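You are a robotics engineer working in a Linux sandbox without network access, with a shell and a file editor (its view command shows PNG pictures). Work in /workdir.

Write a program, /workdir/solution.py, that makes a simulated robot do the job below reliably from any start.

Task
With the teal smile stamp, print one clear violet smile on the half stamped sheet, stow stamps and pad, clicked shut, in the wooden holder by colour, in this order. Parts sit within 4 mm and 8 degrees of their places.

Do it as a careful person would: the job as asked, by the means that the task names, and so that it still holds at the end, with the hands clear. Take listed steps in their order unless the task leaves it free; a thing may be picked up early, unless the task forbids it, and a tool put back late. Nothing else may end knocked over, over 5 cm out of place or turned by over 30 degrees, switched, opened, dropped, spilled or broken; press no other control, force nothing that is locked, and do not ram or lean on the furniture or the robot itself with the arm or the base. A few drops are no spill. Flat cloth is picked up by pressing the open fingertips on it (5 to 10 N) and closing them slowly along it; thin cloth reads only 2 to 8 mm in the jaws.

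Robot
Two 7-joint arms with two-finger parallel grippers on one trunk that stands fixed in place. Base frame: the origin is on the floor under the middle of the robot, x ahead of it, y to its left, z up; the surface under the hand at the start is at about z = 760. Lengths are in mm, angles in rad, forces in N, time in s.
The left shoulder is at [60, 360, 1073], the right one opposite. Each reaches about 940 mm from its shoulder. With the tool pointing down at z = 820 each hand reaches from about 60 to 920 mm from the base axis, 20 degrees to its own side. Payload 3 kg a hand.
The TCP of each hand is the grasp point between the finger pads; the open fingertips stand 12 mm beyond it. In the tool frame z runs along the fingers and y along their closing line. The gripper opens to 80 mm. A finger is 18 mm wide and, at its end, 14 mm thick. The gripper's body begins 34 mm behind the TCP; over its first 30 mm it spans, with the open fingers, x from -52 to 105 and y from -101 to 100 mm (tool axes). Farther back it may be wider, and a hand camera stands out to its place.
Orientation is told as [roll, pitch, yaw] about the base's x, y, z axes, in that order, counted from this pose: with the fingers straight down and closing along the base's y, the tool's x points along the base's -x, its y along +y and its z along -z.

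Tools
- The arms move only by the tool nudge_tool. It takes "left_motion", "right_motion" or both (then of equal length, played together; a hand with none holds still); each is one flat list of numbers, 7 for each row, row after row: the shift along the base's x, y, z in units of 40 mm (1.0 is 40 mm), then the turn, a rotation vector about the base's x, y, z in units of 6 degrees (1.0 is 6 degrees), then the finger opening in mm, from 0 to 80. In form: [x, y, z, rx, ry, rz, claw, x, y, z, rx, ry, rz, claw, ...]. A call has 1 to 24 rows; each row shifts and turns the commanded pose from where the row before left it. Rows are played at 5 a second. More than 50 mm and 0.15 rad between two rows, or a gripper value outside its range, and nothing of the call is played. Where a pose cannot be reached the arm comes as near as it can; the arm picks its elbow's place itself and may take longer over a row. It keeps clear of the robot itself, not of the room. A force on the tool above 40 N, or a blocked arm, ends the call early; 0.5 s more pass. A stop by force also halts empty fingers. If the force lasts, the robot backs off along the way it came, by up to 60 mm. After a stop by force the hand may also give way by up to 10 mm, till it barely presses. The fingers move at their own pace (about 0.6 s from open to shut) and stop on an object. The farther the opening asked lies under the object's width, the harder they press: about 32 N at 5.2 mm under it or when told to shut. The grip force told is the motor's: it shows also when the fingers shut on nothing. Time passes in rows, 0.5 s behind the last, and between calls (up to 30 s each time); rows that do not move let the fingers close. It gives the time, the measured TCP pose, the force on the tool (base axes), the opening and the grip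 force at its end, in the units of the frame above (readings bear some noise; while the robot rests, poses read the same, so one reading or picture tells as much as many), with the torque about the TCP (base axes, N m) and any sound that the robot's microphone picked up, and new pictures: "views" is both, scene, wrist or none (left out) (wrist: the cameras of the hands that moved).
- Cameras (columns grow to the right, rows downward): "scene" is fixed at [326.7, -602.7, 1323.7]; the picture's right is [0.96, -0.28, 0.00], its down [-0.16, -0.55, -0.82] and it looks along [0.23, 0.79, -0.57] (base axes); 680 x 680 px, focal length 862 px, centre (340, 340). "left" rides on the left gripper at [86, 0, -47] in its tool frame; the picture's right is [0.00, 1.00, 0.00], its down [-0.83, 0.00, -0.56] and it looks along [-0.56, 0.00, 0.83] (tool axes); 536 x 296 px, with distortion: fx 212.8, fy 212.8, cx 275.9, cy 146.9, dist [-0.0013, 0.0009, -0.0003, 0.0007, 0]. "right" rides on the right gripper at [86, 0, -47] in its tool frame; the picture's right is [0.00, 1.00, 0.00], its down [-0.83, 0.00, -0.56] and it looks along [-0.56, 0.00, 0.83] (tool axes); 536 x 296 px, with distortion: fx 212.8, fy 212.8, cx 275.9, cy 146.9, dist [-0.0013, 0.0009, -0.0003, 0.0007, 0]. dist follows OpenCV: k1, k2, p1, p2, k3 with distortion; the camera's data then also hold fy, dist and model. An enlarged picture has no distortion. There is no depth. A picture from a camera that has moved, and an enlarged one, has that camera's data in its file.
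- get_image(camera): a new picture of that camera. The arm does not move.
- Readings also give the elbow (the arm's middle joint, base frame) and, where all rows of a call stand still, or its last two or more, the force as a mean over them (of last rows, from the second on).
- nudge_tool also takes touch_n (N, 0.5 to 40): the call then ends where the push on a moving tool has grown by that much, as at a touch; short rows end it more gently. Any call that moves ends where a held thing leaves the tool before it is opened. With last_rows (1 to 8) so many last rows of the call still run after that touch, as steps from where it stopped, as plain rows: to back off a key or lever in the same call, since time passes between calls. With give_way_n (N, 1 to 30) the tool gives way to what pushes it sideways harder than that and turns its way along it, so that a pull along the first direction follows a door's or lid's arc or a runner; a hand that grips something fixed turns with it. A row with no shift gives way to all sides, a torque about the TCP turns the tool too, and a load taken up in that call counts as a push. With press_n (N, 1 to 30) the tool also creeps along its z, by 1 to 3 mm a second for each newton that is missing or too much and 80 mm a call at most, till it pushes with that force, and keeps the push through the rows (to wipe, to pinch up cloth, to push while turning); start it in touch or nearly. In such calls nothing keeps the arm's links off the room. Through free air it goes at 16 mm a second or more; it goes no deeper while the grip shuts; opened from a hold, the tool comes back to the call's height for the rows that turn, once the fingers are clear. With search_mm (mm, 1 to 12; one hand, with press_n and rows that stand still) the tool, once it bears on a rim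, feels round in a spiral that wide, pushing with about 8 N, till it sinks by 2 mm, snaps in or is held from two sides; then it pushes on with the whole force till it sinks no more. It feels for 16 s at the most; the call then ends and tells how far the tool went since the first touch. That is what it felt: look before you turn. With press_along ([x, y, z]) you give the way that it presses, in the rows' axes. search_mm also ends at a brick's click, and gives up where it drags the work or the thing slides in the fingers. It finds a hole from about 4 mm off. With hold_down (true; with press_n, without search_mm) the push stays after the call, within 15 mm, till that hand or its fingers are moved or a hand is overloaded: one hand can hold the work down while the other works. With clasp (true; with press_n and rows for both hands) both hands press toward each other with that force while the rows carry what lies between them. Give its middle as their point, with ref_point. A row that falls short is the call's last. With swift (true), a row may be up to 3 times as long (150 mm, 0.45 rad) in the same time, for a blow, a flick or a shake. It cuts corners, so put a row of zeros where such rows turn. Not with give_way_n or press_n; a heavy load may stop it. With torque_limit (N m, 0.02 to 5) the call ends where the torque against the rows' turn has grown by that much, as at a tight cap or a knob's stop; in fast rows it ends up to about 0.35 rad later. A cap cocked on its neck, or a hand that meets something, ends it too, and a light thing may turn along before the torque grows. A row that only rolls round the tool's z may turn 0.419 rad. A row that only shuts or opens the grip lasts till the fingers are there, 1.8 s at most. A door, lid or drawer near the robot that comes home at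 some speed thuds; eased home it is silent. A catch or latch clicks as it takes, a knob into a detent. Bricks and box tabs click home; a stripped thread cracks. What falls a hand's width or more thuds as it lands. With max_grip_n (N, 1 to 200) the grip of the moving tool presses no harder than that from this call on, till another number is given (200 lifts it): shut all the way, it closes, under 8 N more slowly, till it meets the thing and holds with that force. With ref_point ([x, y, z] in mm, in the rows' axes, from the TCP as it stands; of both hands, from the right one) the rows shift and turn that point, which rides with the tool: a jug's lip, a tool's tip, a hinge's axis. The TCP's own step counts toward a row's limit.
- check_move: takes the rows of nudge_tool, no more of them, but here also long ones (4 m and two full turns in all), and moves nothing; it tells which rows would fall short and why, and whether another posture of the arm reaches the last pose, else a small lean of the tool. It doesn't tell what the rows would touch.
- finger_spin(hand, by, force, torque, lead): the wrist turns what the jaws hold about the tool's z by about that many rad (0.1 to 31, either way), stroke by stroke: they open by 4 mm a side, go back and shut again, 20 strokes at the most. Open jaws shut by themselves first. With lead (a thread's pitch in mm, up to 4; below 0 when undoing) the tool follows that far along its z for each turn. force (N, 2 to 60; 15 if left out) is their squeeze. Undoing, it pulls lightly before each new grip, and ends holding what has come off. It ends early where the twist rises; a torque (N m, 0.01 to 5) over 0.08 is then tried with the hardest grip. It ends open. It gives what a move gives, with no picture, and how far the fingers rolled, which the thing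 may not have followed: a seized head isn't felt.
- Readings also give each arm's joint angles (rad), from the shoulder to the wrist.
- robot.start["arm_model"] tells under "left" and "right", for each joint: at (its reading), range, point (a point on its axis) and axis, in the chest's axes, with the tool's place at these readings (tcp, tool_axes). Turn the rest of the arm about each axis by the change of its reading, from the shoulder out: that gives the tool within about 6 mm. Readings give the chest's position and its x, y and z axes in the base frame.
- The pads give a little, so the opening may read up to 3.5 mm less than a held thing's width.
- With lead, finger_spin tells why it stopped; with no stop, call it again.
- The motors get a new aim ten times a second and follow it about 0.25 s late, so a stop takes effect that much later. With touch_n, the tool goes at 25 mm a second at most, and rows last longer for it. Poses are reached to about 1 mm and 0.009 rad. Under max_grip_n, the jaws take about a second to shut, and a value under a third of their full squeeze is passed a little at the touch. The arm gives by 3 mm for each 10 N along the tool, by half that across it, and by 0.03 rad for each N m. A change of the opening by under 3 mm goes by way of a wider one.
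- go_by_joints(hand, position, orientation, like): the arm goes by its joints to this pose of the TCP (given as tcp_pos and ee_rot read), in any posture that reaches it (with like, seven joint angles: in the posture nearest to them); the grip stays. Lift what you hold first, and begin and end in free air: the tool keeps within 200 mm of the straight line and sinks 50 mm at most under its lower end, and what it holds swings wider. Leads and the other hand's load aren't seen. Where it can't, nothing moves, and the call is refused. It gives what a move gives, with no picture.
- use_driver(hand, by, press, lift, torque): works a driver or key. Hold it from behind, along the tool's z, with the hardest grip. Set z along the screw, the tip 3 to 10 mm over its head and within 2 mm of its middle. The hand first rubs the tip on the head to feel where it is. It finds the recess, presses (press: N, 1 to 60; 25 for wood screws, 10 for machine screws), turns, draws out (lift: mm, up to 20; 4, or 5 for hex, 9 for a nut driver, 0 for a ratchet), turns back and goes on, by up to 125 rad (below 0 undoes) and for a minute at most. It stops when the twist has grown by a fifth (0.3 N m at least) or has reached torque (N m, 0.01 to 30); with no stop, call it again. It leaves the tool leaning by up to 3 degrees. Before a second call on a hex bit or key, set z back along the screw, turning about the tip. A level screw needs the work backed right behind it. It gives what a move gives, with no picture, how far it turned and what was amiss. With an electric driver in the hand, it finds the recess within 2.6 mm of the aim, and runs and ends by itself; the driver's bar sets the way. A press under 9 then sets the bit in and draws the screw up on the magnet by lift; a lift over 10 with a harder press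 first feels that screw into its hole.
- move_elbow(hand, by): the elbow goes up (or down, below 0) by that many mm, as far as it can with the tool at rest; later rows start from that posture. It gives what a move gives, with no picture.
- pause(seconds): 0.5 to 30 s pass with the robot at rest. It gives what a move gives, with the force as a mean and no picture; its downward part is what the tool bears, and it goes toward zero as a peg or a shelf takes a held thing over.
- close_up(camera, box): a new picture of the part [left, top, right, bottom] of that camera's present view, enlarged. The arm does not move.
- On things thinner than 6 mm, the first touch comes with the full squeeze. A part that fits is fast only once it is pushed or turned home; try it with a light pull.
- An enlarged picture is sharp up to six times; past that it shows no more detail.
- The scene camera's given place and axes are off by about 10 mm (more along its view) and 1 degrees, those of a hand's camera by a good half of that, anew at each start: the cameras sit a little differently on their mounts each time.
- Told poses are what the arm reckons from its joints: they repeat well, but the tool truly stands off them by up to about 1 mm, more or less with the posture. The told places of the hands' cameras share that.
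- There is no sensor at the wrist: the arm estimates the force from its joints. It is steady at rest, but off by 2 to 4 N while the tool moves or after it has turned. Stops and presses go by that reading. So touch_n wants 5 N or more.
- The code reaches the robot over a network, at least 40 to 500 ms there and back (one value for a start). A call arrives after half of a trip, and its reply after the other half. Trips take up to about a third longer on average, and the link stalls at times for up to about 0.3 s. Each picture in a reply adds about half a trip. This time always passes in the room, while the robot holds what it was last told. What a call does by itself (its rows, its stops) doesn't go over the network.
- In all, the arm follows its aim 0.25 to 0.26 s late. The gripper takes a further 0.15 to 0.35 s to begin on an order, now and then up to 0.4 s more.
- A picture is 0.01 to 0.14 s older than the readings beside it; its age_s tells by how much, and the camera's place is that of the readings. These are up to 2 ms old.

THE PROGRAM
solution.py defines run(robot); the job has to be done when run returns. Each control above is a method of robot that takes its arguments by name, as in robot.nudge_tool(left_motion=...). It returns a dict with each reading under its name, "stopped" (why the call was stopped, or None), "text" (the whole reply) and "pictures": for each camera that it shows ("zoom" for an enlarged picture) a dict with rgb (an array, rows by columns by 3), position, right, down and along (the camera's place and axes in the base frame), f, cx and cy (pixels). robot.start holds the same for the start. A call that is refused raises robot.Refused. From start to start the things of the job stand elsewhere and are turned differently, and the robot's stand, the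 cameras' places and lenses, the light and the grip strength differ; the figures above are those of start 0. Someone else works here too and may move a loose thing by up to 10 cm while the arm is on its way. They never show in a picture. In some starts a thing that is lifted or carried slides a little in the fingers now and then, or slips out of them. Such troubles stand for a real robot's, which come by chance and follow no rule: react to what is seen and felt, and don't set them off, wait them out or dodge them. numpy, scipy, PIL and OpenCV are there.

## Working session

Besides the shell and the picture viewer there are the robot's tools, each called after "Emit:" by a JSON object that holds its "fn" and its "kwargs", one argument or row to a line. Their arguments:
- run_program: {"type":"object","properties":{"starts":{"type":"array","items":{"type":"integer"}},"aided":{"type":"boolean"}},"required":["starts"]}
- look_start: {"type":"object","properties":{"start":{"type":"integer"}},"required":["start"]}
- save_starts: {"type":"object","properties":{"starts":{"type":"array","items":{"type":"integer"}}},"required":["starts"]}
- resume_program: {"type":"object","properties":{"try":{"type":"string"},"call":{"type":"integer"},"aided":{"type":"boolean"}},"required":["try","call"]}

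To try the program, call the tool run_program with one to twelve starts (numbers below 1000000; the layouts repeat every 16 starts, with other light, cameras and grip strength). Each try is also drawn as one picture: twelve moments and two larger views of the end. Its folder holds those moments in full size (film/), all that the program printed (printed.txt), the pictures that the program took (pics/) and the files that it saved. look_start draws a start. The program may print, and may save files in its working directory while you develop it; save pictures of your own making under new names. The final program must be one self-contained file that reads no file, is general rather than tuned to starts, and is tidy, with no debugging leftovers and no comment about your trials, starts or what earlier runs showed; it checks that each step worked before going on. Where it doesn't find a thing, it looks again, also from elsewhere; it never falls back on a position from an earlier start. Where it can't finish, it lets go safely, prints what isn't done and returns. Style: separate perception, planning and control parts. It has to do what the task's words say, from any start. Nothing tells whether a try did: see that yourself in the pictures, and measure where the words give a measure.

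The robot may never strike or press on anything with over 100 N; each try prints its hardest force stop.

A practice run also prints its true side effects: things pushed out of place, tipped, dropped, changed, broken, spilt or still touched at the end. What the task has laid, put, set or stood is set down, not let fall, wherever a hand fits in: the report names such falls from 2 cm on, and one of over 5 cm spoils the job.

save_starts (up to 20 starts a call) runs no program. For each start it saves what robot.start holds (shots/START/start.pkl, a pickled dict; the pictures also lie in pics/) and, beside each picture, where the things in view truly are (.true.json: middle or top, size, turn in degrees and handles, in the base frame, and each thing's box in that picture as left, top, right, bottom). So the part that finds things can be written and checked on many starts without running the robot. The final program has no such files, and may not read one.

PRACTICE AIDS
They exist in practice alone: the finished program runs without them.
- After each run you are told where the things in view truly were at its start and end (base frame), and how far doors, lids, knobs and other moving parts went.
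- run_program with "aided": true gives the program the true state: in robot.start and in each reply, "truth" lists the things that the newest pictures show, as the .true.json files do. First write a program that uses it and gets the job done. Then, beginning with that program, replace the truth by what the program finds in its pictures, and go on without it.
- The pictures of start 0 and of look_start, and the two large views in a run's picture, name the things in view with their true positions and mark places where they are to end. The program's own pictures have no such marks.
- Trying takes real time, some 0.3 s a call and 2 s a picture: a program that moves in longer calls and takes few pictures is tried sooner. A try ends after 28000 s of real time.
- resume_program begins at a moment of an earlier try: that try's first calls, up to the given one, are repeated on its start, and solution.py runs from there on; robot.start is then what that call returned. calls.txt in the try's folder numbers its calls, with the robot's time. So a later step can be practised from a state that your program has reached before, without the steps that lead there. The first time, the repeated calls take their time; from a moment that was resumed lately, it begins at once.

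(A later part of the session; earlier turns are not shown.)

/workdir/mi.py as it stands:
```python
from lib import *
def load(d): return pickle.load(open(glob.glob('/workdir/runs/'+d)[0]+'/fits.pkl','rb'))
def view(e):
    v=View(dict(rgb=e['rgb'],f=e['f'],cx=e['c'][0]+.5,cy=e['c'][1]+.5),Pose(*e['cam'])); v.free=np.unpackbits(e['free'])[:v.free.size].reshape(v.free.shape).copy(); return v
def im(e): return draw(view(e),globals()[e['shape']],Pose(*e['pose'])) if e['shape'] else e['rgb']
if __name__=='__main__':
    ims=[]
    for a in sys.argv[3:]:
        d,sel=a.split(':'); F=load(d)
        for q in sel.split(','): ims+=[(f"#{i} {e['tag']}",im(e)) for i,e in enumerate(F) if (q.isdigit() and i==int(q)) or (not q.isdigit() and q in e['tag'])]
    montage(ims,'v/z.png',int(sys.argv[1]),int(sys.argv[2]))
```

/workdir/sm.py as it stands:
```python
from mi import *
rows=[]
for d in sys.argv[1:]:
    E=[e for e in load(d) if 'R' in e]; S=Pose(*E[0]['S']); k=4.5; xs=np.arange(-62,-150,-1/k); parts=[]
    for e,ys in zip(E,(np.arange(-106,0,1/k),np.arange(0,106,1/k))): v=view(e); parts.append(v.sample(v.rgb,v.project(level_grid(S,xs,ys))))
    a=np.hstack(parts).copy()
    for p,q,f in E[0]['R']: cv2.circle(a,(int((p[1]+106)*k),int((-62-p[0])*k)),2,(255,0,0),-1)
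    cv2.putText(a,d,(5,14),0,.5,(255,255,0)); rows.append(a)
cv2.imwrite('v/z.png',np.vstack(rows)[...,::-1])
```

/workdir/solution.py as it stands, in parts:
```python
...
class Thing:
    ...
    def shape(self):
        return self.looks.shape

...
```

```bash
cd /workdir && python3 sm.py 030_start8 && python3 - <<'E'
import cv2,numpy as np
a=cv2.imread('v/z.png').astype(np.float32).mean(2); g=cv2.GaussianBlur(a,(0,0),3); m=cv2.medianBlur(g.astype(np.uint8),121).astype(np.float32); m=cv2.GaussianBlur(m,(0,0),20)
o=np.clip(128+(g-m)*14,0,255).astype(np.uint8)
b=cv2.imread('runs/028_start6/film/'+sorted(__import__('os').listdir('runs/028_start6/film'))[-1])[130:380,170:560]; b=cv2.resize(b,(o.shape[1],int(b.shape[0]*o.shape[1]/b.shape[1])),interpolation=2)
cv2.imwrite('v/z.png',np.vstack([cv2.cvtColor(o,8),b]))
E
for r in 019_start1 020_start1 021_start1 022_start6 023_start1 024_start1 025_start6; do echo "== $r $(grep -c moved runs/$r/out.txt)"; tail -4 runs/$r/solution.py | cut -c1-260; done
```

```text
== 019_start1 0
        def log(tag): L.append(f"{tag} {np.round((_sheet()[1]-c0).mean(0)[:2],1).tolist()} z{_sheet()[1][:,2].max()-760:.0f} tool {np.round(arm.pose.p-t.p,1).tolist()} F{arm.reading('ft_force')[2]:.0f}".replace(', ',','))
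        arm.move(t.raised(20)); arm.home_in(t.raised(5),(6,0)); arm.touch_down(t,5); log('T'); arm.press(12); log('P'); w.link.call('pause',seconds=1); log('W'); arm.lift(20); log('L')
        print('  ',x,y,*L)
    w.view_from_above(_sheet()[0]([-100,0,0]),260,tool.yaw+np.pi); _keep('smile',arm.close_up(_sheet()[0](grid([-150,-60],[-105,105],[0])),5))
== 020_start1 0
        def log(tag): L.append(f"{tag} {np.round((_sheet()[1]-c0).mean(0)[:2],1).tolist()} z{_sheet()[1][:,2].max()-760:.0f} tool {np.round(arm.pose.p-t.p,1).tolist()} F{arm.reading('ft_force')[2]:.0f}".replace(', ',','))
        arm.move(t.raised(20)); arm.home_in(t.raised(5),(6,0)); arm.press(12,rows=4); log('P'); arm.move(arm.aim.raised(30),30,rest=2); arm.aim=arm.pose; log('L')
        print('  ',x,y,*L)
    w.view_from_above(_sheet()[0]([-100,0,0]),260,tool.yaw+np.pi); _keep('smile',arm.close_up(_sheet()[0](grid([-150,-60],[-105,105],[0])),5))
== 021_start1 0
        print('  ',x,y,f,*L)
        if _sheet()[1][:,2].max()>765: arm.move(arm.aim.raised(40),10,rest=20); print('   stuck',_sheet()[1][:,2].max())
    except Trouble as t: print(t)
    w.view_from_above(_sheet()[0]([-100,0,0]),260,np.pi); _keep('smile',arm.close_up(_sheet()[0](grid([-150,-60],[-105,105],[0])),5))
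== 022_start6 8
    w.view_from_above(_sheet()[0]([-90,0,0]),280,np.pi); S=_sheet()[0]
    for y in(-52,52): _keep('smile',arm.close_up(S(grid([-150,-60],[y-55,y+55],[0])),2)); _F[-1].update(R=R,S=(S.p,S.R))
YS=(-80,-57,-34,-11,12,35,58,81)
def PLAN(k): return [(x,y,{465:'a',404:8,416:'c'}[k]) for x in(-83,-105,-127) for y in YS]
== 023_start1 0
        b=_sheet()[0].inverse()(S([*a,0]))[:2]; R.append((*a,*b,_sheet()[1][:,2].max()-760))
        if _sheet()[1][:,2].max()>765: arm.move(arm.aim.raised(60),10,rest=10); print('   stuck',_sheet()[1][:,2].max())
    except Trouble as t: print(t)
    np.save('scan.npy',R)
== 024_start1 0
        b=_sheet()[0].inverse()(S([*a,0]))[:2]; R.append((*a,*b,_sheet()[1][:,2].max()-760))
        if _sheet()[1][:,2].max()>765: arm.move(arm.aim.raised(60),10,rest=10); print('   stuck',_sheet()[1][:,2].max())
    except Trouble as t: print(t)
    np.save('scan.npy',R)
== 025_start6 0
        if _T['teal stamp']['centre'][2]>780.5: print('   no contact',_T['teal stamp']['centre'],_T['teal stamp']['tilt']); last=None; dz-=2; arm.move(arm.aim.raised(20))
        if _T['teal stamp']['tilt']>5: break
    except Trouble as t: print(t)
    np.save('scan.npy',R)
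```

View /workdir/v/z.png

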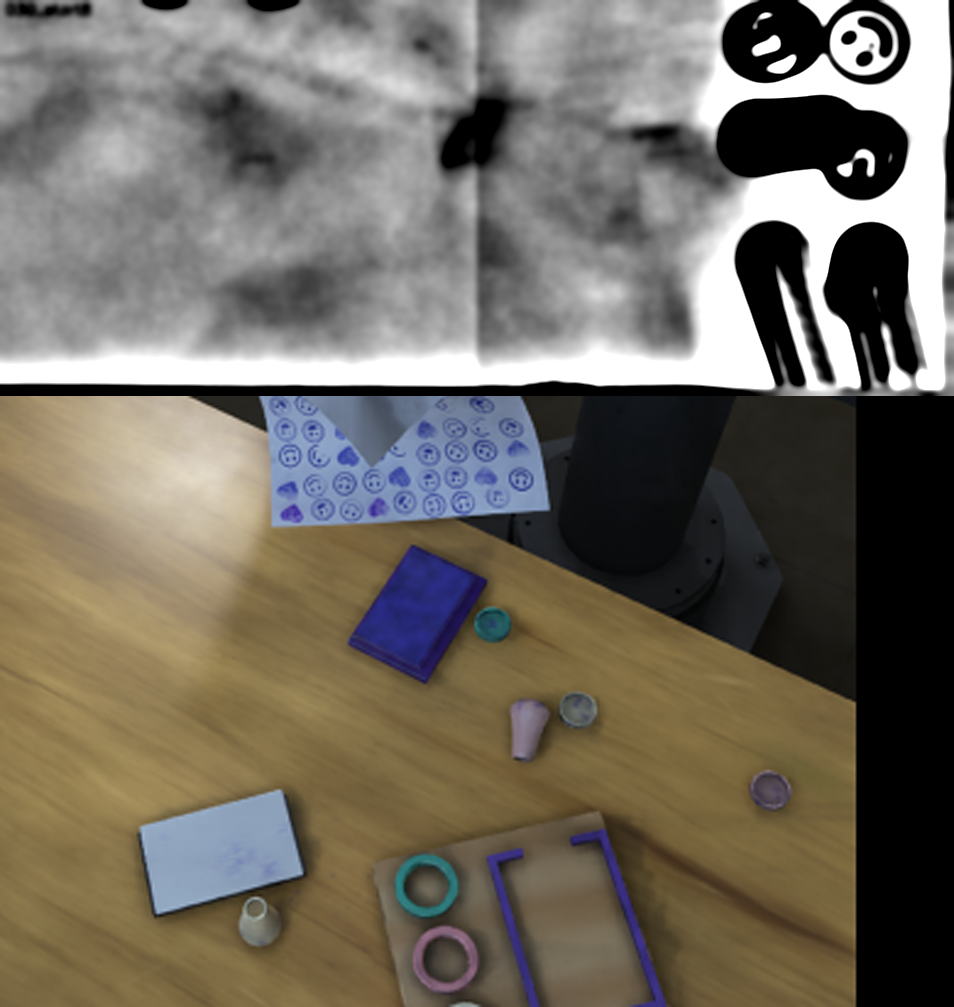

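```bash
cd /workdir && wc src/*.py && cat mk.sh && cat src/00_head.py src/10_solids.py src/15_parts.py
```

```text
   84   290  2434 src/00_head.py
  134   762  6543 src/10_solids.py
   68   412  3117 src/15_parts.py
  202  1344 11150 src/20_view.py
  168  1026  8288 src/25_things.py
   93   659  5071 src/30_chain.py
  238  1567 13134 src/35_plan.py
  168   808  7720 src/40_control.py
  391  1847 18197 src/50_job.py
 1546  8715 75654 total
#!/bin/bash
cat src/*.py $1 > solution.py && python3 -c "import solution"
"""Print a violet smile with the teal stamp, shut stamps and pad, and stow them in the holder.

The file has five parts: geometry, perception, planning, control and the job itself.
Lengths are in mm and angles in rad, unless a name or a comment says degrees.
"""
import itertools
from collections import namedtuple
from functools import partial

import cv2
import numpy as np
from scipy.spatial.transform import Rotation

# ======================================================================================
# Geometry
# ======================================================================================

UP = np.array([0.0, 0.0, 1.0])
FINGERS_DOWN = np.diag([-1.0, 1.0, -1.0])


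def unit(v):
    return v / np.maximum(np.linalg.norm(v, axis=-1, keepdims=True), 1e-9)


def turn(rotvec):
    return Rotation.from_rotvec(rotvec).as_matrix()


def turn_between(first, second):
    """The rotation vector, in base axes, that takes the first orientation to the second."""
    return Rotation.from_matrix(second @ np.swapaxes(first, -1, -2)).as_rotvec()


def wrap(angle, period=2 * np.pi):
    return (angle + period / 2) % period - period / 2


def tool_axes(yaw, lean):
    """Axes of a tool that faces along yaw; with lean > 0 its fingers point away from its camera."""
    return turn([0, 0, yaw]) @ turn([0, -lean, 0]) @ FINGERS_DOWN


class Pose:
    """A rigid placement: origin p and axes R."""

    def __init__(self, p=(0, 0, 0), R=None):
        self.p = np.array(p, float)
        self.R = np.eye(3) if R is None else np.array(R, float)

    @staticmethod
    def flat(x, y, z, yaw=0.0):
        return Pose([x, y, z], turn([0, 0, yaw]))

    def __matmul__(self, other):
        return Pose(self.p + self.R @ other.p, self.R @ other.R)

    def __call__(self, points):
        return np.asarray(points, float) @ self.R.T + self.p

    def inverse(self):
        return Pose(-self.R.T @ self.p, self.R.T)

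    def shifted(self, shift):
        return Pose(self.p + shift, self.R)

    def raised(self, height):
        return self.shifted(height * UP)

    def at_height(self, z):
        return self.raised(z - self.p[2])

    @property
    def yaw(self):
        return np.arctan2(self.R[1, 0], self.R[0, 0])

    @property
    def tilt(self):
        return np.arccos(np.clip(self.R[2, 2], -1, 1))


def grid(xs, ys, zs):
    return np.stack(np.meshgrid(xs, ys, zs, indexing="ij"), -1).reshape(-1, 3).astype(float)


# ======================================================================================
# Perception: shapes
# ======================================================================================


def segment(start, end, spacing):
    """Points along a straight edge, and the edge's direction at each."""
    start, end = np.array(start, float), np.array(end, float)
    count = max(1, int(np.linalg.norm(end - start) / spacing))
    points = start + np.outer((np.arange(count) + 0.5) / count, end - start)
    return points, np.tile(unit(end - start), (count, 1))


def stacked(pairs):
    return tuple(np.vstack(part) for part in zip(*pairs))


def corner_distance(beyond):
    """Distance from a box, given how far a point lies beyond its faces; below 0 inside."""
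    return np.linalg.norm(np.maximum(beyond, 0), axis=-1) + np.minimum(beyond.max(-1), 0)


class Block:
    """A box with rounded edges; with crisp_top its top face stands out from its sides."""

    def __init__(self, x, y, z, rounding=0.0, crisp_top=False):
        self.low, self.high = np.sort(np.array([x, y, z], float), axis=1).T
        self.rounding = rounding
        self.hull = grid(*zip(self.low, self.high))
        centre, half = (self.low + self.high) / 2, (self.high - self.low) / 2 - rounding
        edges = []
        for axis, first, second in itertools.product(range(3), (-1, 1), (-1, 1)):
            along, a, b = np.roll(np.eye(3), -axis, 0) * [[1], [first], [second]]
            points, ways = segment(centre + (a + b - along) * half, centre + (a + b + along) * half, 2.5)
            edges.append((points, ways, np.tile(a, (len(points), 1)), np.tile(b, (len(points), 1))))
        self.points, self.ways, self.face_a, self.face_b = stacked(edges)
        self.crisp = crisp_top & (self.face_a[:, 2] + self.face_b[:, 2] > 0)

    def edges(self, eye):
        sight = eye - self.points
        sees_a, sees_b = (sight * self.face_a).sum(1) > 0, (sight * self.face_b).sum(1) > 0
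        corner = unit(self.face_a + self.face_b)
        out = unit(np.cross(sight, self.ways))
        out = np.where((sees_a & sees_b)[:, None], corner, out * np.sign((out * corner).sum(1))[:, None])
        keep = (sees_a != sees_b) | (self.crisp & sees_a & sees_b)
        return (self.points + self.rounding * out)[keep], self.ways[keep]

    def contains(self, points):
        inset = 0.05 + 0.5 * self.rounding
        return ((points > self.low + inset) & (points < self.high - inset)).all(-1)

    def gap(self, points):
        return corner_distance(np.maximum(self.low - points, points - self.high))


class Round:
    """A body of revolution. Its profile of (radius, z) runs up the outside, then down the inside."""

    def __init__(self, outside, inside, centre=(0, 0), rims=()):
        self.outside, self.inside = np.array(outside, float), np.array(inside, float)
        self.centre = np.array([*centre, 0.0])
        corners = np.vstack([[0, self.outside[0, 1]], self.outside, self.inside])
        self.corners, self.rims = corners[1:-1], np.array(rims, float).reshape(-1, 2)
        self.starts, self.runs = corners[:-1], np.diff(corners, axis=0)
        self.normals = unit(self.runs[:, ::-1] * [1, -1])
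        self.angles = np.linspace(0, 2 * np.pi, 48, endpoint=False)
        self.hull = np.vstack([self._circle(r, z, self.angles[::4])[0] for r, z in self.outside])

    def _circle(self, radius, z, angles):
        out = np.stack([np.cos(angles), np.sin(angles), 0 * angles], 1)
        return self.centre + radius * out + z * UP, np.cross(UP, out)

    def edges(self, eye):
        eye = eye - self.centre
        far, bearing = max(np.hypot(*eye[:2]), 1e-3), np.arctan2(eye[1], eye[0])
        level = self.normals[:, 1] * eye[2] - (self.normals * self.starts).sum(1)
        swing = self.normals[:, 0] * far
        faces = level[:, None] + swing[:, None] * np.cos(self.angles - bearing) > 0
        found = [self._circle(r, z, self.angles) for r, z in self.rims]
        for (r, z), below, above in zip(self.corners, faces[:-1], faces[1:]):
            if not (np.abs(self.rims - [r, z]).sum(1) < 0.5).any():
                found.append(self._circle(r, z, self.angles[below != above]))
        for start, run, a, b in zip(self.starts, self.runs, level, swing):
            if abs(a) < abs(b):
                limb = bearing + np.arccos(-a / b) * np.array([-1, 1])
                ends = zip(self._circle(*start, limb)[0], self._circle(*(start + run), limb)[0])
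                found += [segment(low, high, 1.2) for low, high in ends]
        return stacked(found)

    def contains(self, points):
        radius, z = np.linalg.norm((points - self.centre)[..., :2], axis=-1), points[..., 2]
        outer = np.interp(z, self.outside[:, 1], self.outside[:, 0], left=0, right=0)
        inner = np.interp(z, self.inside[::-1, 1], self.inside[::-1, 0], left=-1)
        return (radius < outer - 0.15) & (radius > inner + 0.15)

    def gap(self, points):
        radius, z = np.linalg.norm((points - self.centre)[..., :2], axis=-1), points[..., 2]
        radii, heights = self.outside.T
        beyond = [radius - np.interp(z, heights, radii), np.maximum(heights[0] - z, z - heights[-1])]
        return corner_distance(np.stack(beyond, -1))


class Shape:
    """A thing as a set of solids; its origin lies in the middle of its underside."""

    RAY_STEPS = np.array([0.5, 1, 1.6, 2.3, 3, 4, 5, 6.5, 8, 10, 12, 15, 19, 24, 30])

    def __init__(self, *solids, outline_only=False):
        self.solids = solids
        self.hull = np.vstack([solid.hull for solid in solids])
        self.height = self.hull[:, 2].max()
        self.radius = np.linalg.norm(self.hull, axis=1).max()
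        self.steps = np.r_[self.RAY_STEPS, -self.RAY_STEPS] if outline_only else self.RAY_STEPS

    def edges(self, eye):
        """Points and directions of the edges that can be seen from eye."""
        points, ways = stacked(solid.edges(eye) for solid in self.solids)
        rays = points + self.steps[:, None, None] * unit(eye - points)
        seen = ~np.any([solid.contains(rays) for solid in self.solids], axis=(0, 1))
        return points[seen], ways[seen]

    def gap(self, points):
        return np.min([solid.gap(points) for solid in self.solids], axis=0)


class Lines:
    """Straight edges that show from every place they are looked at."""

    def __init__(self, lines, spacing):
        self.points, self.ways = stacked(segment(*line, spacing) for line in lines)

    def edges(self, eye):
        return self.points, self.ways


def both_ways(half):
    return -half, half


def stamp_body(lift=0.0):
    radii = [9.5, 9.5, 10.3, 12.7, 12.82, 12.85, 12.47, 11.91, 11.24, 10.32, 9.47, 8.63, 7.77, 6.7]
    heights = np.array([0, 2, 2.1, 5, 6.5, 8, 9.5, 11, 13, 16, 20, 25, 32, 39.8]) + lift
    top = heights[-1]
    return Round(list(zip(radii, heights)), [(5.45, top), (5.45, top - 1.8), (0, top - 1.8)],
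                 rims=[(6.7, top), (5.45, top)])


def cover_body():
    return Round([(12.75, 0), (12.75, 5.6)], [(11.3, 5.6), (11.3, 1.7), (0, 1.7)], rims=[(12.75, 5.6), (11.3, 5.6)])


def lid_blocks(y=0.0, z=0.0):
    tabs = [Block((47 * end, 49.5 * end), (y - 28.2, y + 23.6), (z, z + 9.7)) for end in (-1, 1)]
    return [Block(both_ways(47.15), (y - 29.65, y + 29.65), (z + 4, z + 11.25), crisp_top=True), *tabs]


def pad_blocks():
    y = LID_SEAT.p[1]
    return [Block(both_ways(47.45), both_ways(31.85), (0, 6.15), 1),
            Block(both_ways(44.9), (y - 27.4, y + 27.4), (3, 9.45), 1),
            Block(both_ways(43.2), (y - 25.3, y + 25.3), (5, FELT_TOP))]


def holder_solids():
    solids = [Block(both_ways(75), both_ways(70), (0, BOARD_TOP))]
    for ring in RINGS.values():
        solids.append(Round([(19.2, BOARD_TOP), (19.2, 27.6)], [(14.05, 27.6), (14.05, BOARD_TOP)],
                            ring.p[:2], rims=[(14.05, 27.6)]))
    x = FRAME.p[0]
    for side in (-1, 1):
        solids.append(Block((x + 33.6 * side, x + 38.6 * side), both_ways(55.7), (BOARD_TOP, 25.3)))
        solids += [Block((x + 38.4 * side, x + 16.2 * side), (50.7 * end, 55.7 * end), (BOARD_TOP, 25.3))
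                   for end in (-1, 1)]
    return solids


def finger_lines(opening):
    """The edges of the open fingers that a hand's camera sees, in the tool frame."""
    one = np.array([((8.74, 1, -4.88), (8.74, 7, -4.88)), ((-8.76, 1, -4.8), (-8.76, 7, -4.8)),
                    ((3, -0.1, -4.66), (7.5, -0.1, -4.66)), ((-3, -0.03, -4.56), (-7.5, -0.03, -4.56)),
                    ((8.4, 9.41, -4), (8.4, 9.41, 8)), ((8.4, 14.29, -4), (8.4, 14.24, 8)),
                    ((8.9, 16, -6.1), (8.9, 21.76, -15.1)), ((9, 8.22, -6), (9, 13.9, -15)),
                    ((-9.6, 8.67, -6.1), (-9.7, 11.5, -11.17)), ((7.4, 1, 11.45), (7.4, 8, 11.45))])
    one = one + [0, opening / 2, 0]
    return Lines(np.vstack([one + [0.16, 0.1, 0.1], one * [1, -1, 1] + [-0.22, 0.1, 0.1]]), 0.7)


TABLE_TOP, TABLE_DEPTH = 760.0, 540.0
COLOURS = ("teal", "pink", "cream")
BOARD_TOP, FELT_TOP, COVER_FLOOR = 19.8, 11.4, 2.0
RINGS = {colour: Pose([46.3, y, BOARD_TOP]) for colour, y in zip(COLOURS, (-45.75, 0, 45.75))}
FRAME = Pose.flat(-33.9, 0, BOARD_TOP, np.pi / 2)
LID_SEAT = Pose([0, 2.3, 4.0])

STAMP, COVER = Shape(stamp_body()), Shape(cover_body())
SHUT_STAMP = Shape(cover_body(), stamp_body(COVER_FLOOR))
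LID, PAD = Shape(*lid_blocks()), Shape(*pad_blocks(), outline_only=True)
SHUT_PAD = Shape(pad_blocks()[0], *lid_blocks(*LID_SEAT.p[1:]))
HOLDER = Shape(*holder_solids())
SHEET = Shape(Block(both_ways(148.5), both_ways(105), (-0.1, 0.1)))
TABLE_CORNER = Lines([((0, 0, 0), (0, -450, 0)), ((0, 0, 0), (350, 0, 0))], 4)
```

```bash
cd /workdir && cat src/20_view.py src/25_things.py
```

```text
# ======================================================================================
# Perception: pictures and the fitting of shapes to them
# ======================================================================================

Fit = namedtuple("Fit", "pose support seen")

# For each paint: its range of redness, of blueness, and its least brightness against the picture's median.
PAINTS = {"teal": ((-9, -0.24), (-0.6, 0.6), 0.1), "pink": ((0.12, 1.3), (-0.33, 0.4), 0.15),
          "cream": ((-0.13, 0.11), (-0.33, 0.2), 0.35), "violet": ((0.12, 9), (0.42, 9), 0.08),
          "white": ((-0.13, 0.15), (-0.04, 0.42), 0.7), "paper": ((-0.13, 0.5), (-0.04, 1.2), 0.45),
          "wood": ((-0.2, 0.15), (-9, -0.2), 0.5)}


def camera_pose(picture):
    """The pose that a picture tells for its camera."""
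    axes = np.array([picture["right"], picture["down"], picture["along"]]).T
    return Pose(picture["position"], Rotation.from_matrix(axes).as_matrix())


class View:
    """A picture without distortion, with the pose of its camera (x right, y down, z along)."""

    def __init__(self, picture, pose):
        self.pose, self.f = pose, picture["f"]
        self.centre = np.array([picture["cx"], picture["cy"]]) - 0.5
        self.rgb = np.ascontiguousarray(picture["rgb"], np.uint8)
        if picture.get("dist") is not None:
            ideal = np.array([[self.f, 0, self.centre[0]], [0, self.f, self.centre[1]], [0, 0, 1]])
            real = ideal.copy()
            real[1, 1] = picture["fy"]
            self.rgb = cv2.undistort(self.rgb, real, np.array(picture["dist"], float), None, ideal)
        self.size = np.array(self.rgb.shape[1::-1])
        level = max(float(np.median(self.rgb)), 10.0)
        self.tones = cv2.GaussianBlur(self.rgb.astype(np.float32) / level, (0, 0), 0.8)
        self.free = np.ones(self.rgb.shape[:2], np.uint8)
        self.free[:3] = self.free[-3:] = self.free[:, :3] = self.free[:, -3:] = 0
        self._edge_maps, self._paints = {}, {}

    def project(self, points):
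        local = (np.asarray(points) - self.pose.p) @ self.pose.R
        return local[..., :2] / np.maximum(local[..., 2:], 1.0) * self.f + self.centre

    def onto(self, pixels, z):
        """Where the rays through these pixels meet the level z."""
        flat = (np.asarray(pixels, float) - self.centre) / self.f
        rays = np.concatenate([flat, np.ones_like(flat[..., :1])], -1) @ self.pose.R.T
        return self.pose.p + rays * (z - self.pose.p[2]) / np.minimum(rays[..., 2:], -1e-3)

    def scale(self, point):
        """Pixels for each mm at this point."""
        return self.f / max((point - self.pose.p) @ self.pose.R[:, 2], 20.0)

    def outline(self, points):
        return cv2.convexHull(np.clip(self.project(points), -5000, 5000).round().astype(np.int32))

    def hide(self, points):
        """Mark the part of the picture that the hull of these points covers as unusable."""
        outline = self.outline(points)
        cv2.fillConvexPoly(self.free, outline, 0)
        cv2.polylines(self.free, [outline], True, 0, 5)

    @staticmethod
    def sample(image, pixels, how=cv2.INTER_LINEAR):
        pixels = np.clip(pixels, -9, 9999).astype(np.float32)
        return cv2.remap(image, pixels if pixels.ndim == 3 else pixels[None], None, how)

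    def shows(self, points):
        if not len(points):
            return np.zeros(0, bool)
        ahead = (points - self.pose.p) @ self.pose.R[:, 2] > 1
        return ahead & (self.sample(self.free, self.project(points), cv2.INTER_NEAREST).reshape(ahead.shape) > 0)

    def paint(self, name):
        """For each pixel, from 0 to 1: how well it matches this paint."""
        if name not in self._paints:
            red, green, blue = np.log(np.moveaxis(self.tones, 2, 0) + 0.04)
            blueness = blue - green
            redness = red - green + 0.06 + 0.55 * blueness
            reds, blues, dimmest = PAINTS[name]
            inside = np.min([redness - reds[0], reds[1] - redness, blueness - blues[0], blues[1] - blueness,
                             self.tones.mean(2) - dimmest], axis=0)
            self._paints[name] = np.clip(0.5 + inside / 0.08, 0, 1).astype(np.float32)
        return self._paints[name]

    def trace(self, shape, pose):
        """The shape's usable edge points in its own frame, their pixels and normals, and their share of all."""
        points, ways = shape.edges(pose.inverse()(self.pose.p))
        keep = self.shows(pose(points))
        pixels = self.project(pose(points[keep]))
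        along = unit(self.project(pose(points[keep] + 0.1 * ways[keep])) - pixels)
        return points[keep], pixels, along[:, ::-1] * [1, -1], keep.sum() / max(len(keep), 1)

    def edge_maps(self, shrink):
        """Edge strength from 0 to 1 for eight directions of the normal, in the shrunk picture."""
        if shrink not in self._edge_maps:
            small = cv2.resize(self.tones, None, fx=1 / shrink, fy=1 / shrink, interpolation=cv2.INTER_AREA)
            light = cv2.GaussianBlur(small.mean(2), (0, 0), 2)[..., None] + 0.25
            gx, gy = (cv2.Sobel(small, cv2.CV_32F, *order) / (8 * light) for order in ((1, 0), (0, 1)))
            slopes = [np.linalg.norm(gx * np.cos(a) + gy * np.sin(a), axis=2) for a in np.arange(8) * np.pi / 8]
            slopes = np.maximum(np.array(slopes) - np.roll(slopes, 4, 0), 0)
            self._edge_maps[shrink] = (slopes ** 2 / (slopes ** 2 + 0.03 ** 2)).astype(np.float32)
        return self._edge_maps[shrink]

    def nearest_edges(self, pixels, normals, reach):
        """For each point: how far along its normal the likeliest edge lies, and that edge's strength."""
        step = 0.5
        offsets = np.arange(-int(reach / step) - 3, int(reach / step) + 4) * step
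        lines = pixels[:, None] + offsets[:, None] * normals[:, None]
        aside = (normals[:, ::-1] * [1, -1])[:, None]
        left, middle, right = (self.sample(self.tones, lines + k * aside) for k in (-1.5, 0, 1.5))
        tones = (left + middle + right) / 3
        slope = np.linalg.norm(tones[:, 4:] - tones[:, :-4], axis=2) / 2
        across = np.linalg.norm(right - left, axis=2)[:, 3:-3] / 3
        before, peak, after = slope[:, :-2], slope[:, 1:-1], slope[:, 2:]
        contrast = np.maximum(peak - across, 0) / (tones[:, 3:-3].mean(2) + 0.25)
        strength = contrast ** 2 / (contrast ** 2 + 0.025 ** 2) * ((peak >= before) & (peak > after))
        offsets = offsets[3:-3]
        appeal = strength * np.sqrt(peak) * np.exp(-0.5 * (offsets / reach) ** 2)
        best = (np.arange(len(pixels)), appeal.argmax(1))
        bend = np.minimum(before[best] - 2 * peak[best] + after[best], -1e-6)
        return offsets[best[1]] + step * np.clip(0.5 * (before[best] - after[best]) / bend, -1, 1), strength[best]


def best_shift(view, shape, pose, reach):
    """The shift in pixels, within reach mm, that lays the shape's edges best on the picture's; and its score."""
    _, pixels, normals, _ = view.trace(shape, pose)
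    if len(pixels) < 12:
        return np.zeros(2), 0.0
    scale = view.scale(pose.p)
    shrink = int(np.clip(round(scale / 2.5), 1, 4))
    span = int(reach * scale / shrink) + 1
    maps = np.pad(view.edge_maps(shrink), ((0, 0), (span, span + 2), (span, span + 2)))
    ways = np.round(np.arctan2(normals[:, 1], normals[:, 0]) * 8 / np.pi).astype(int) % 8
    total = np.zeros((2 * span + 1, 2 * span + 1), np.float32)
    for way, (u, v) in zip(ways, np.round((pixels + 0.5) / shrink - 0.5).astype(int)):
        total += maps[way, v:v + 2 * span + 1, u:u + 2 * span + 1]
    row, column = np.unravel_index(total.argmax(), total.shape)
    return (np.array([column, row]) - span) * float(shrink), total.max() / len(pixels)


def slide_to_edges(view, shape, poses, reach):
    """The best of these poses after each has slid, at its own level, to where it fits best."""
    tried = [(best_shift(view, shape, pose, reach), pose) for pose in poses]
    (shift, _), pose = max(tried, key=lambda entry: entry[0][1])
    middle = pose([0, 0, shape.height / 2])
    return pose.shifted(view.onto(view.project(middle) + shift, middle[2]) - middle)


def fit_shape(views, shape, pose, freedom, reaches=(1.5, 1.0, 0.6, 0.4)):
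    """Refine a pose on the pictures' edges. freedom: how far it may be off, along and about x, y, z."""
    prior, freedom = pose, np.array(freedom, float)
    support = seen = 0.0
    for reach in reaches:
        marks = []
        for view in views:
            points, pixels, normals, share = view.trace(shape, pose)
            if len(points) >= 6:
                window = max(reach * view.scale(pose.p), 1.5)
                offset, strength = view.nearest_edges(pixels, normals, window)
                marks.append((view, points, pixels + offset[:, None] * normals, normals, strength, window, share))
        if not marks:
            return Fit(pose, 0.0, 0.0)
        for _ in range(4):
            rows = [np.diag(1 / freedom)]
            misses = [np.r_[prior.p - pose.p, turn_between(pose.R, prior.R)] / freedom]
            backing = []
            for view, points, targets, normals, strength, window, _ in marks:
                placed = pose(points)
                pixels = view.project(placed)
                miss = ((targets - pixels) * normals).sum(1)
                push = np.stack([((view.project(placed + 0.01 * e) - pixels) * normals).sum(1) for e in np.eye(3)], 1)
                weight = np.sqrt(strength / (1 + (miss / max(0.3 * window, 0.5)) ** 2))
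                rows.append(100 * np.hstack([push, np.cross(placed - pose.p, push)]) * weight[:, None])
                misses.append(miss * weight)
                backing.append((strength > 0.3) & (np.abs(miss) < max(0.3 * view.scale(pose.p), 0.8)))
            change = np.linalg.lstsq(np.vstack(rows), np.concatenate(misses), rcond=None)[0]
            pose = Pose(pose.p + change[:3], turn(change[3:]) @ pose.R)
        support, seen = np.concatenate(backing).mean(), max(mark[-1] for mark in marks)
    return Fit(pose, support, seen)


def find_mount(pictures, told, opening):
    """Where a hand's camera truly sits in the tool frame, from close-ups of the two open fingers."""
    fingers = finger_lines(opening)
    views = [View(picture, told) for picture in pictures]
    fits = []
    for depth in (-9, -3, 3, 9):
        guess = Pose(depth * told.R[:, 2])
        tips, rays = [], []
        for view, side in zip(views, (-1, 1)):
            tips.append(np.array([4, side * (opening / 2 + 7), -2]))
            pixel = view.project(guess(tips[-1])) + best_shift(view, fingers, guess, 16)[0]
            rays.append(np.append((pixel - view.centre) / view.f, 1))
        gap = rays[1] - rays[0]
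        middle = told(np.mean(rays, 0) * np.linalg.norm(tips[1] - tips[0]) / np.linalg.norm(gap))
        R = turn(np.arctan2(gap[1], gap[0]) * told.R[:, 2])
        guess = Pose(middle - R @ np.mean(tips, 0), R)
        fits.append(fit_shape(views, fingers, guess, [9, 9, 9, 0.03, 0.03, 0.03], (1.0, 0.7, 0.4, 0.25, 0.2)))
    best = max(fits, key=lambda fit: fit.support)
    return best.pose.inverse() @ told, best.support



# ======================================================================================
# Perception: the things of the job and the search for them
# ======================================================================================

# marks: (paint, points) that show this paint; border: points beside the thing that do not show the first paint;
# symmetry: the turn about the upright after which it looks nearly the same, 0 for a round thing;
# cue: two sets of points that look alike only when the thing is taken the right way round.
Looks = namedtuple("Looks", "shape marks border symmetry cue", defaults=[None])


def circle(radius, z, count=8):
    angles = np.arange(count) * 2 * np.pi / count
    return np.stack([radius * np.cos(angles), radius * np.sin(angles), np.full(count, z)], 1)


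def rectangle(x, y, z, spacing=20):
    corners = [(x, y, z), (-x, y, z), (-x, -y, z), (x, -y, z), (x, y, z)]
    return np.vstack([segment(start, end, spacing)[0] for start, end in zip(corners, corners[1:])])


def stamp_looks(colour, shut=False):
    body = np.vstack([circle(9, 10), circle(3, 22, 3), circle(3, 32, 3)])
    return Looks(SHUT_STAMP if shut else STAMP, [(colour, body)], circle(19, 10), 0)


def cover_looks(colour):
    return Looks(COVER, [(colour, circle(9.5, 4))], circle(18, 4), 0)


LID_LOOKS = Looks(LID, [("white", rectangle(42, 25, 11))], rectangle(51, 33, 11), np.pi,
                  [grid(both_ways(49.5), [y - 1, y, y + 1], [1.2, 2.4]) for y in (-26, -20)])
PAD_LOOKS = Looks(PAD, [("violet", rectangle(42, 27, 7))], rectangle(54, 38, 7), np.pi,
                  [grid(np.linspace(-38, 38, 30), [y - 0.7, y, y + 0.7], [FELT_TOP]) for y in (25.2, 20.5)])
SHUT_PAD_LOOKS = Looks(SHUT_PAD, [("white", LID_SEAT(rectangle(42, 25, 11)))], LID_SEAT(rectangle(51, 33, 11)), np.pi)
SHEET_LOOKS = Looks(SHEET, [("paper", rectangle(141, 98, 0, 50))], rectangle(156, 112, 0, 50), np.pi)
HOLDER_LOOKS = Looks(HOLDER, [("violet", FRAME(grid(np.linspace(-52, 52, 7), both_ways(36), [4])))]
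                     + [(colour, ring(circle(16.6, 6))) for colour, ring in RINGS.items()],
                     FRAME(rectangle(36, 20, 4)), 2 * np.pi)


class Thing:
    """A thing of the job: how it looks and where it was last seen."""

    def __init__(self, name, looks):
        self.name, self.looks, self.pose, self.lost_at = name, looks, None, None

    @property
    def shape(self):
        return self.looks.shape

    def lose(self, place):
        self.pose, self.lost_at = None, np.array([*place[:2], TABLE_TOP])


def level_grid(frame, xs, ys):
    return frame(grid(xs, ys, [0])).reshape(len(xs), len(ys), 3)


def find_corner(view):
    """The table's front corner at the wall (x runs into the table, y into the wall), or None."""
    cells = level_grid(Pose([0, 0, TABLE_TOP]), np.arange(200, 900, 3), np.arange(-700, 900, 3))
    tone = view.sample(view.paint("wood") * view.tones[..., 1], view.project(cells)) * view.shows(cells)
    if (tone > 0.5).sum() < 500:
        return None
    wood = tone > 0.5 * np.median(tone[tone > 0.5])
    wood = cv2.morphologyEx(wood.astype(np.uint8), cv2.MORPH_OPEN, np.ones((7, 7), np.uint8))
    count, labels, stats, _ = cv2.connectedComponentsWithStats(wood)
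    if count < 2:
        return None
    top = cells[labels == 1 + stats[1:, cv2.CC_STAT_AREA].argmax()]
    guesses = []
    for yaw in np.radians(np.arange(-25, 25.1, 0.5)):
        frame = Pose.flat(0, 0, TABLE_TOP, yaw)
        x, y, _ = frame.inverse()(top).T
        front, end = np.percentile(x, 0.3), np.percentile(y, 99.8)
        guesses.append(((x < front + 6).sum() + (y > end - 6).sum(), frame @ Pose([front, end, 0])))
    guess = max(guesses, key=lambda entry: entry[0])[1]
    fit = fit_shape([view], TABLE_CORNER, guess, [9, 9, 0.01, 1e-4, 1e-4, 0.03], (6, 4, 2))
    beyond = (grid([-20], np.arange(-400, 0, 20), [0]), grid(np.arange(0, 400, 20), [20], [0]))
    both_edges = all(view.shows(fit.pose(points)).mean() > 0.35 for points in beyond)
    return fit.pose if both_edges and fit.support > 0.62 else None


def colour_match(view, looks, pose):
    """From 0 to 1: how well the picture shows the thing's colours where they belong at this pose."""
    shares = []
    for paint, points in looks.marks:
        points = pose(points)[view.shows(pose(points))]
        if len(points):
            shares.append(view.sample(view.paint(paint), view.project(points)).mean())
    return np.mean(shares) if shares else 0.0


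def likely_poses(view, looks, corner, rest=Pose(), count=4):
    """The poses on the table, best first, at which the picture shows the thing's colours."""
    cell, rim = 3.0, 66
    xs, ys = np.arange(0, TABLE_DEPTH, cell), np.arange(-900, 0, cell)
    maps = {}

    def share(paint, points):
        total = np.zeros((len(xs), len(ys)), np.float32)
        for i, j, k in np.round(points / cell).astype(int):
            if (paint, k) not in maps:
                cells = level_grid(corner.raised(k * cell), xs, ys)
                maps[paint, k] = np.pad(view.sample(view.paint(paint), view.project(cells)) * view.shows(cells), rim)
            total += maps[paint, k][rim + i:rim + i + len(xs), rim + j:rim + j + len(ys)]
        return total / len(points)

    period = 2 * np.pi if rest.tilt > 0.1 else looks.symmetry
    turns = [Pose.flat(0, 0, 0, yaw) @ rest for yaw in np.arange(0, max(period, 0.01), 7 / looks.shape.radius)]
    scores = np.array([np.mean([share(paint, pose(points)) for paint, points in looks.marks], 0)
                       - 0.7 * share(looks.marks[0][0], pose(looks.border)) for pose in turns])
    scores = np.array([cv2.blur(score, (3, 3)) for score in scores])
    best, poses = scores.max(0), []
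    while len(poses) < count and best.max() > 0.15:
        i, j = np.unravel_index(best.argmax(), best.shape)
        poses.append(corner @ turns[scores[:, i, j].argmax()].shifted([xs[i], ys[j], 0]))
        cv2.circle(best, (int(j), int(i)), int(max(20, 0.5 * looks.shape.radius) / cell), 0, -1)
    return poses


def right_way_round(view, looks, pose):
    """The pose, or the pose turned by half a turn where the picture clearly shows the thing that way round."""
    if looks.cue is None:
        return pose
    ways = [pose, pose @ Pose.flat(0, 0, 0, np.pi)]
    unlike = []
    for way in ways:
        shown = view.shows(way(looks.cue[0])) & view.shows(way(looks.cue[1]))
        if shown.mean() < 0.3:
            return pose
        first, second = (np.log(view.sample(view.tones, view.project(way(points[shown])))[0] + 0.05).mean(0)
                         for points in looks.cue)
        change = first - second
        unlike.append(np.ptp(change) + 0.3 * abs(change.mean()))
    return ways[int(unlike[0] > 1.6 * unlike[1] + 0.04)]


def ink_map(view, frame, xs, ys):
    """On a grid in this frame: how much bluer than the paper around it each cell is, and whether it is in view."""
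    cells = level_grid(frame, xs, ys)
    tones = np.log(view.sample(view.tones, view.project(cells)) + 0.05)
    shown = view.shows(cells)
    blueness = np.where(shown, np.maximum(tones[..., 2] - tones[..., 1], -0.1), 9).astype(np.float32)
    size = int(24 / (xs[1] - xs[0])) | 1
    paper = cv2.morphologyEx(cv2.medianBlur(blueness, 5), cv2.MORPH_OPEN, np.ones((size, size), np.uint8))
    return np.where(shown, blueness - paper, 0), shown


def blank_spots(view, sheet):
    """Places on the sheet, in its own frame and best first, that lie well away from ink and from its edges."""
    xs, ys = np.arange(-144, 145.0), np.arange(-100, 101.0)
    ink, shown = ink_map(view, sheet, xs, ys)
    blank = np.pad((shown & (cv2.blur(ink, (3, 3)) < 0.06)).astype(np.uint8), 1)
    room = cv2.distanceTransform(blank, cv2.DIST_L2, 5)[1:-1, 1:-1]
    merit = np.where(room > 20, cv2.GaussianBlur(room, (0, 0), 25), 0)[::8, ::8].ravel()
    order = np.argsort(-merit)
    return grid(xs[::8], ys[::8], [0])[order[merit[order] > 0]]


def inked_share(view, spot):
    """The share of a stamp's foot at this spot that shows ink, or None if the spot is not in view."""
    steps = np.arange(-22, 22.1, 0.4)
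    ink, shown = ink_map(view, Pose(spot), steps, steps)
    foot = np.hypot(steps[:, None], steps) < 11
    return (ink[foot] > 0.1).mean() if shown[foot].mean() > 0.9 else None
```

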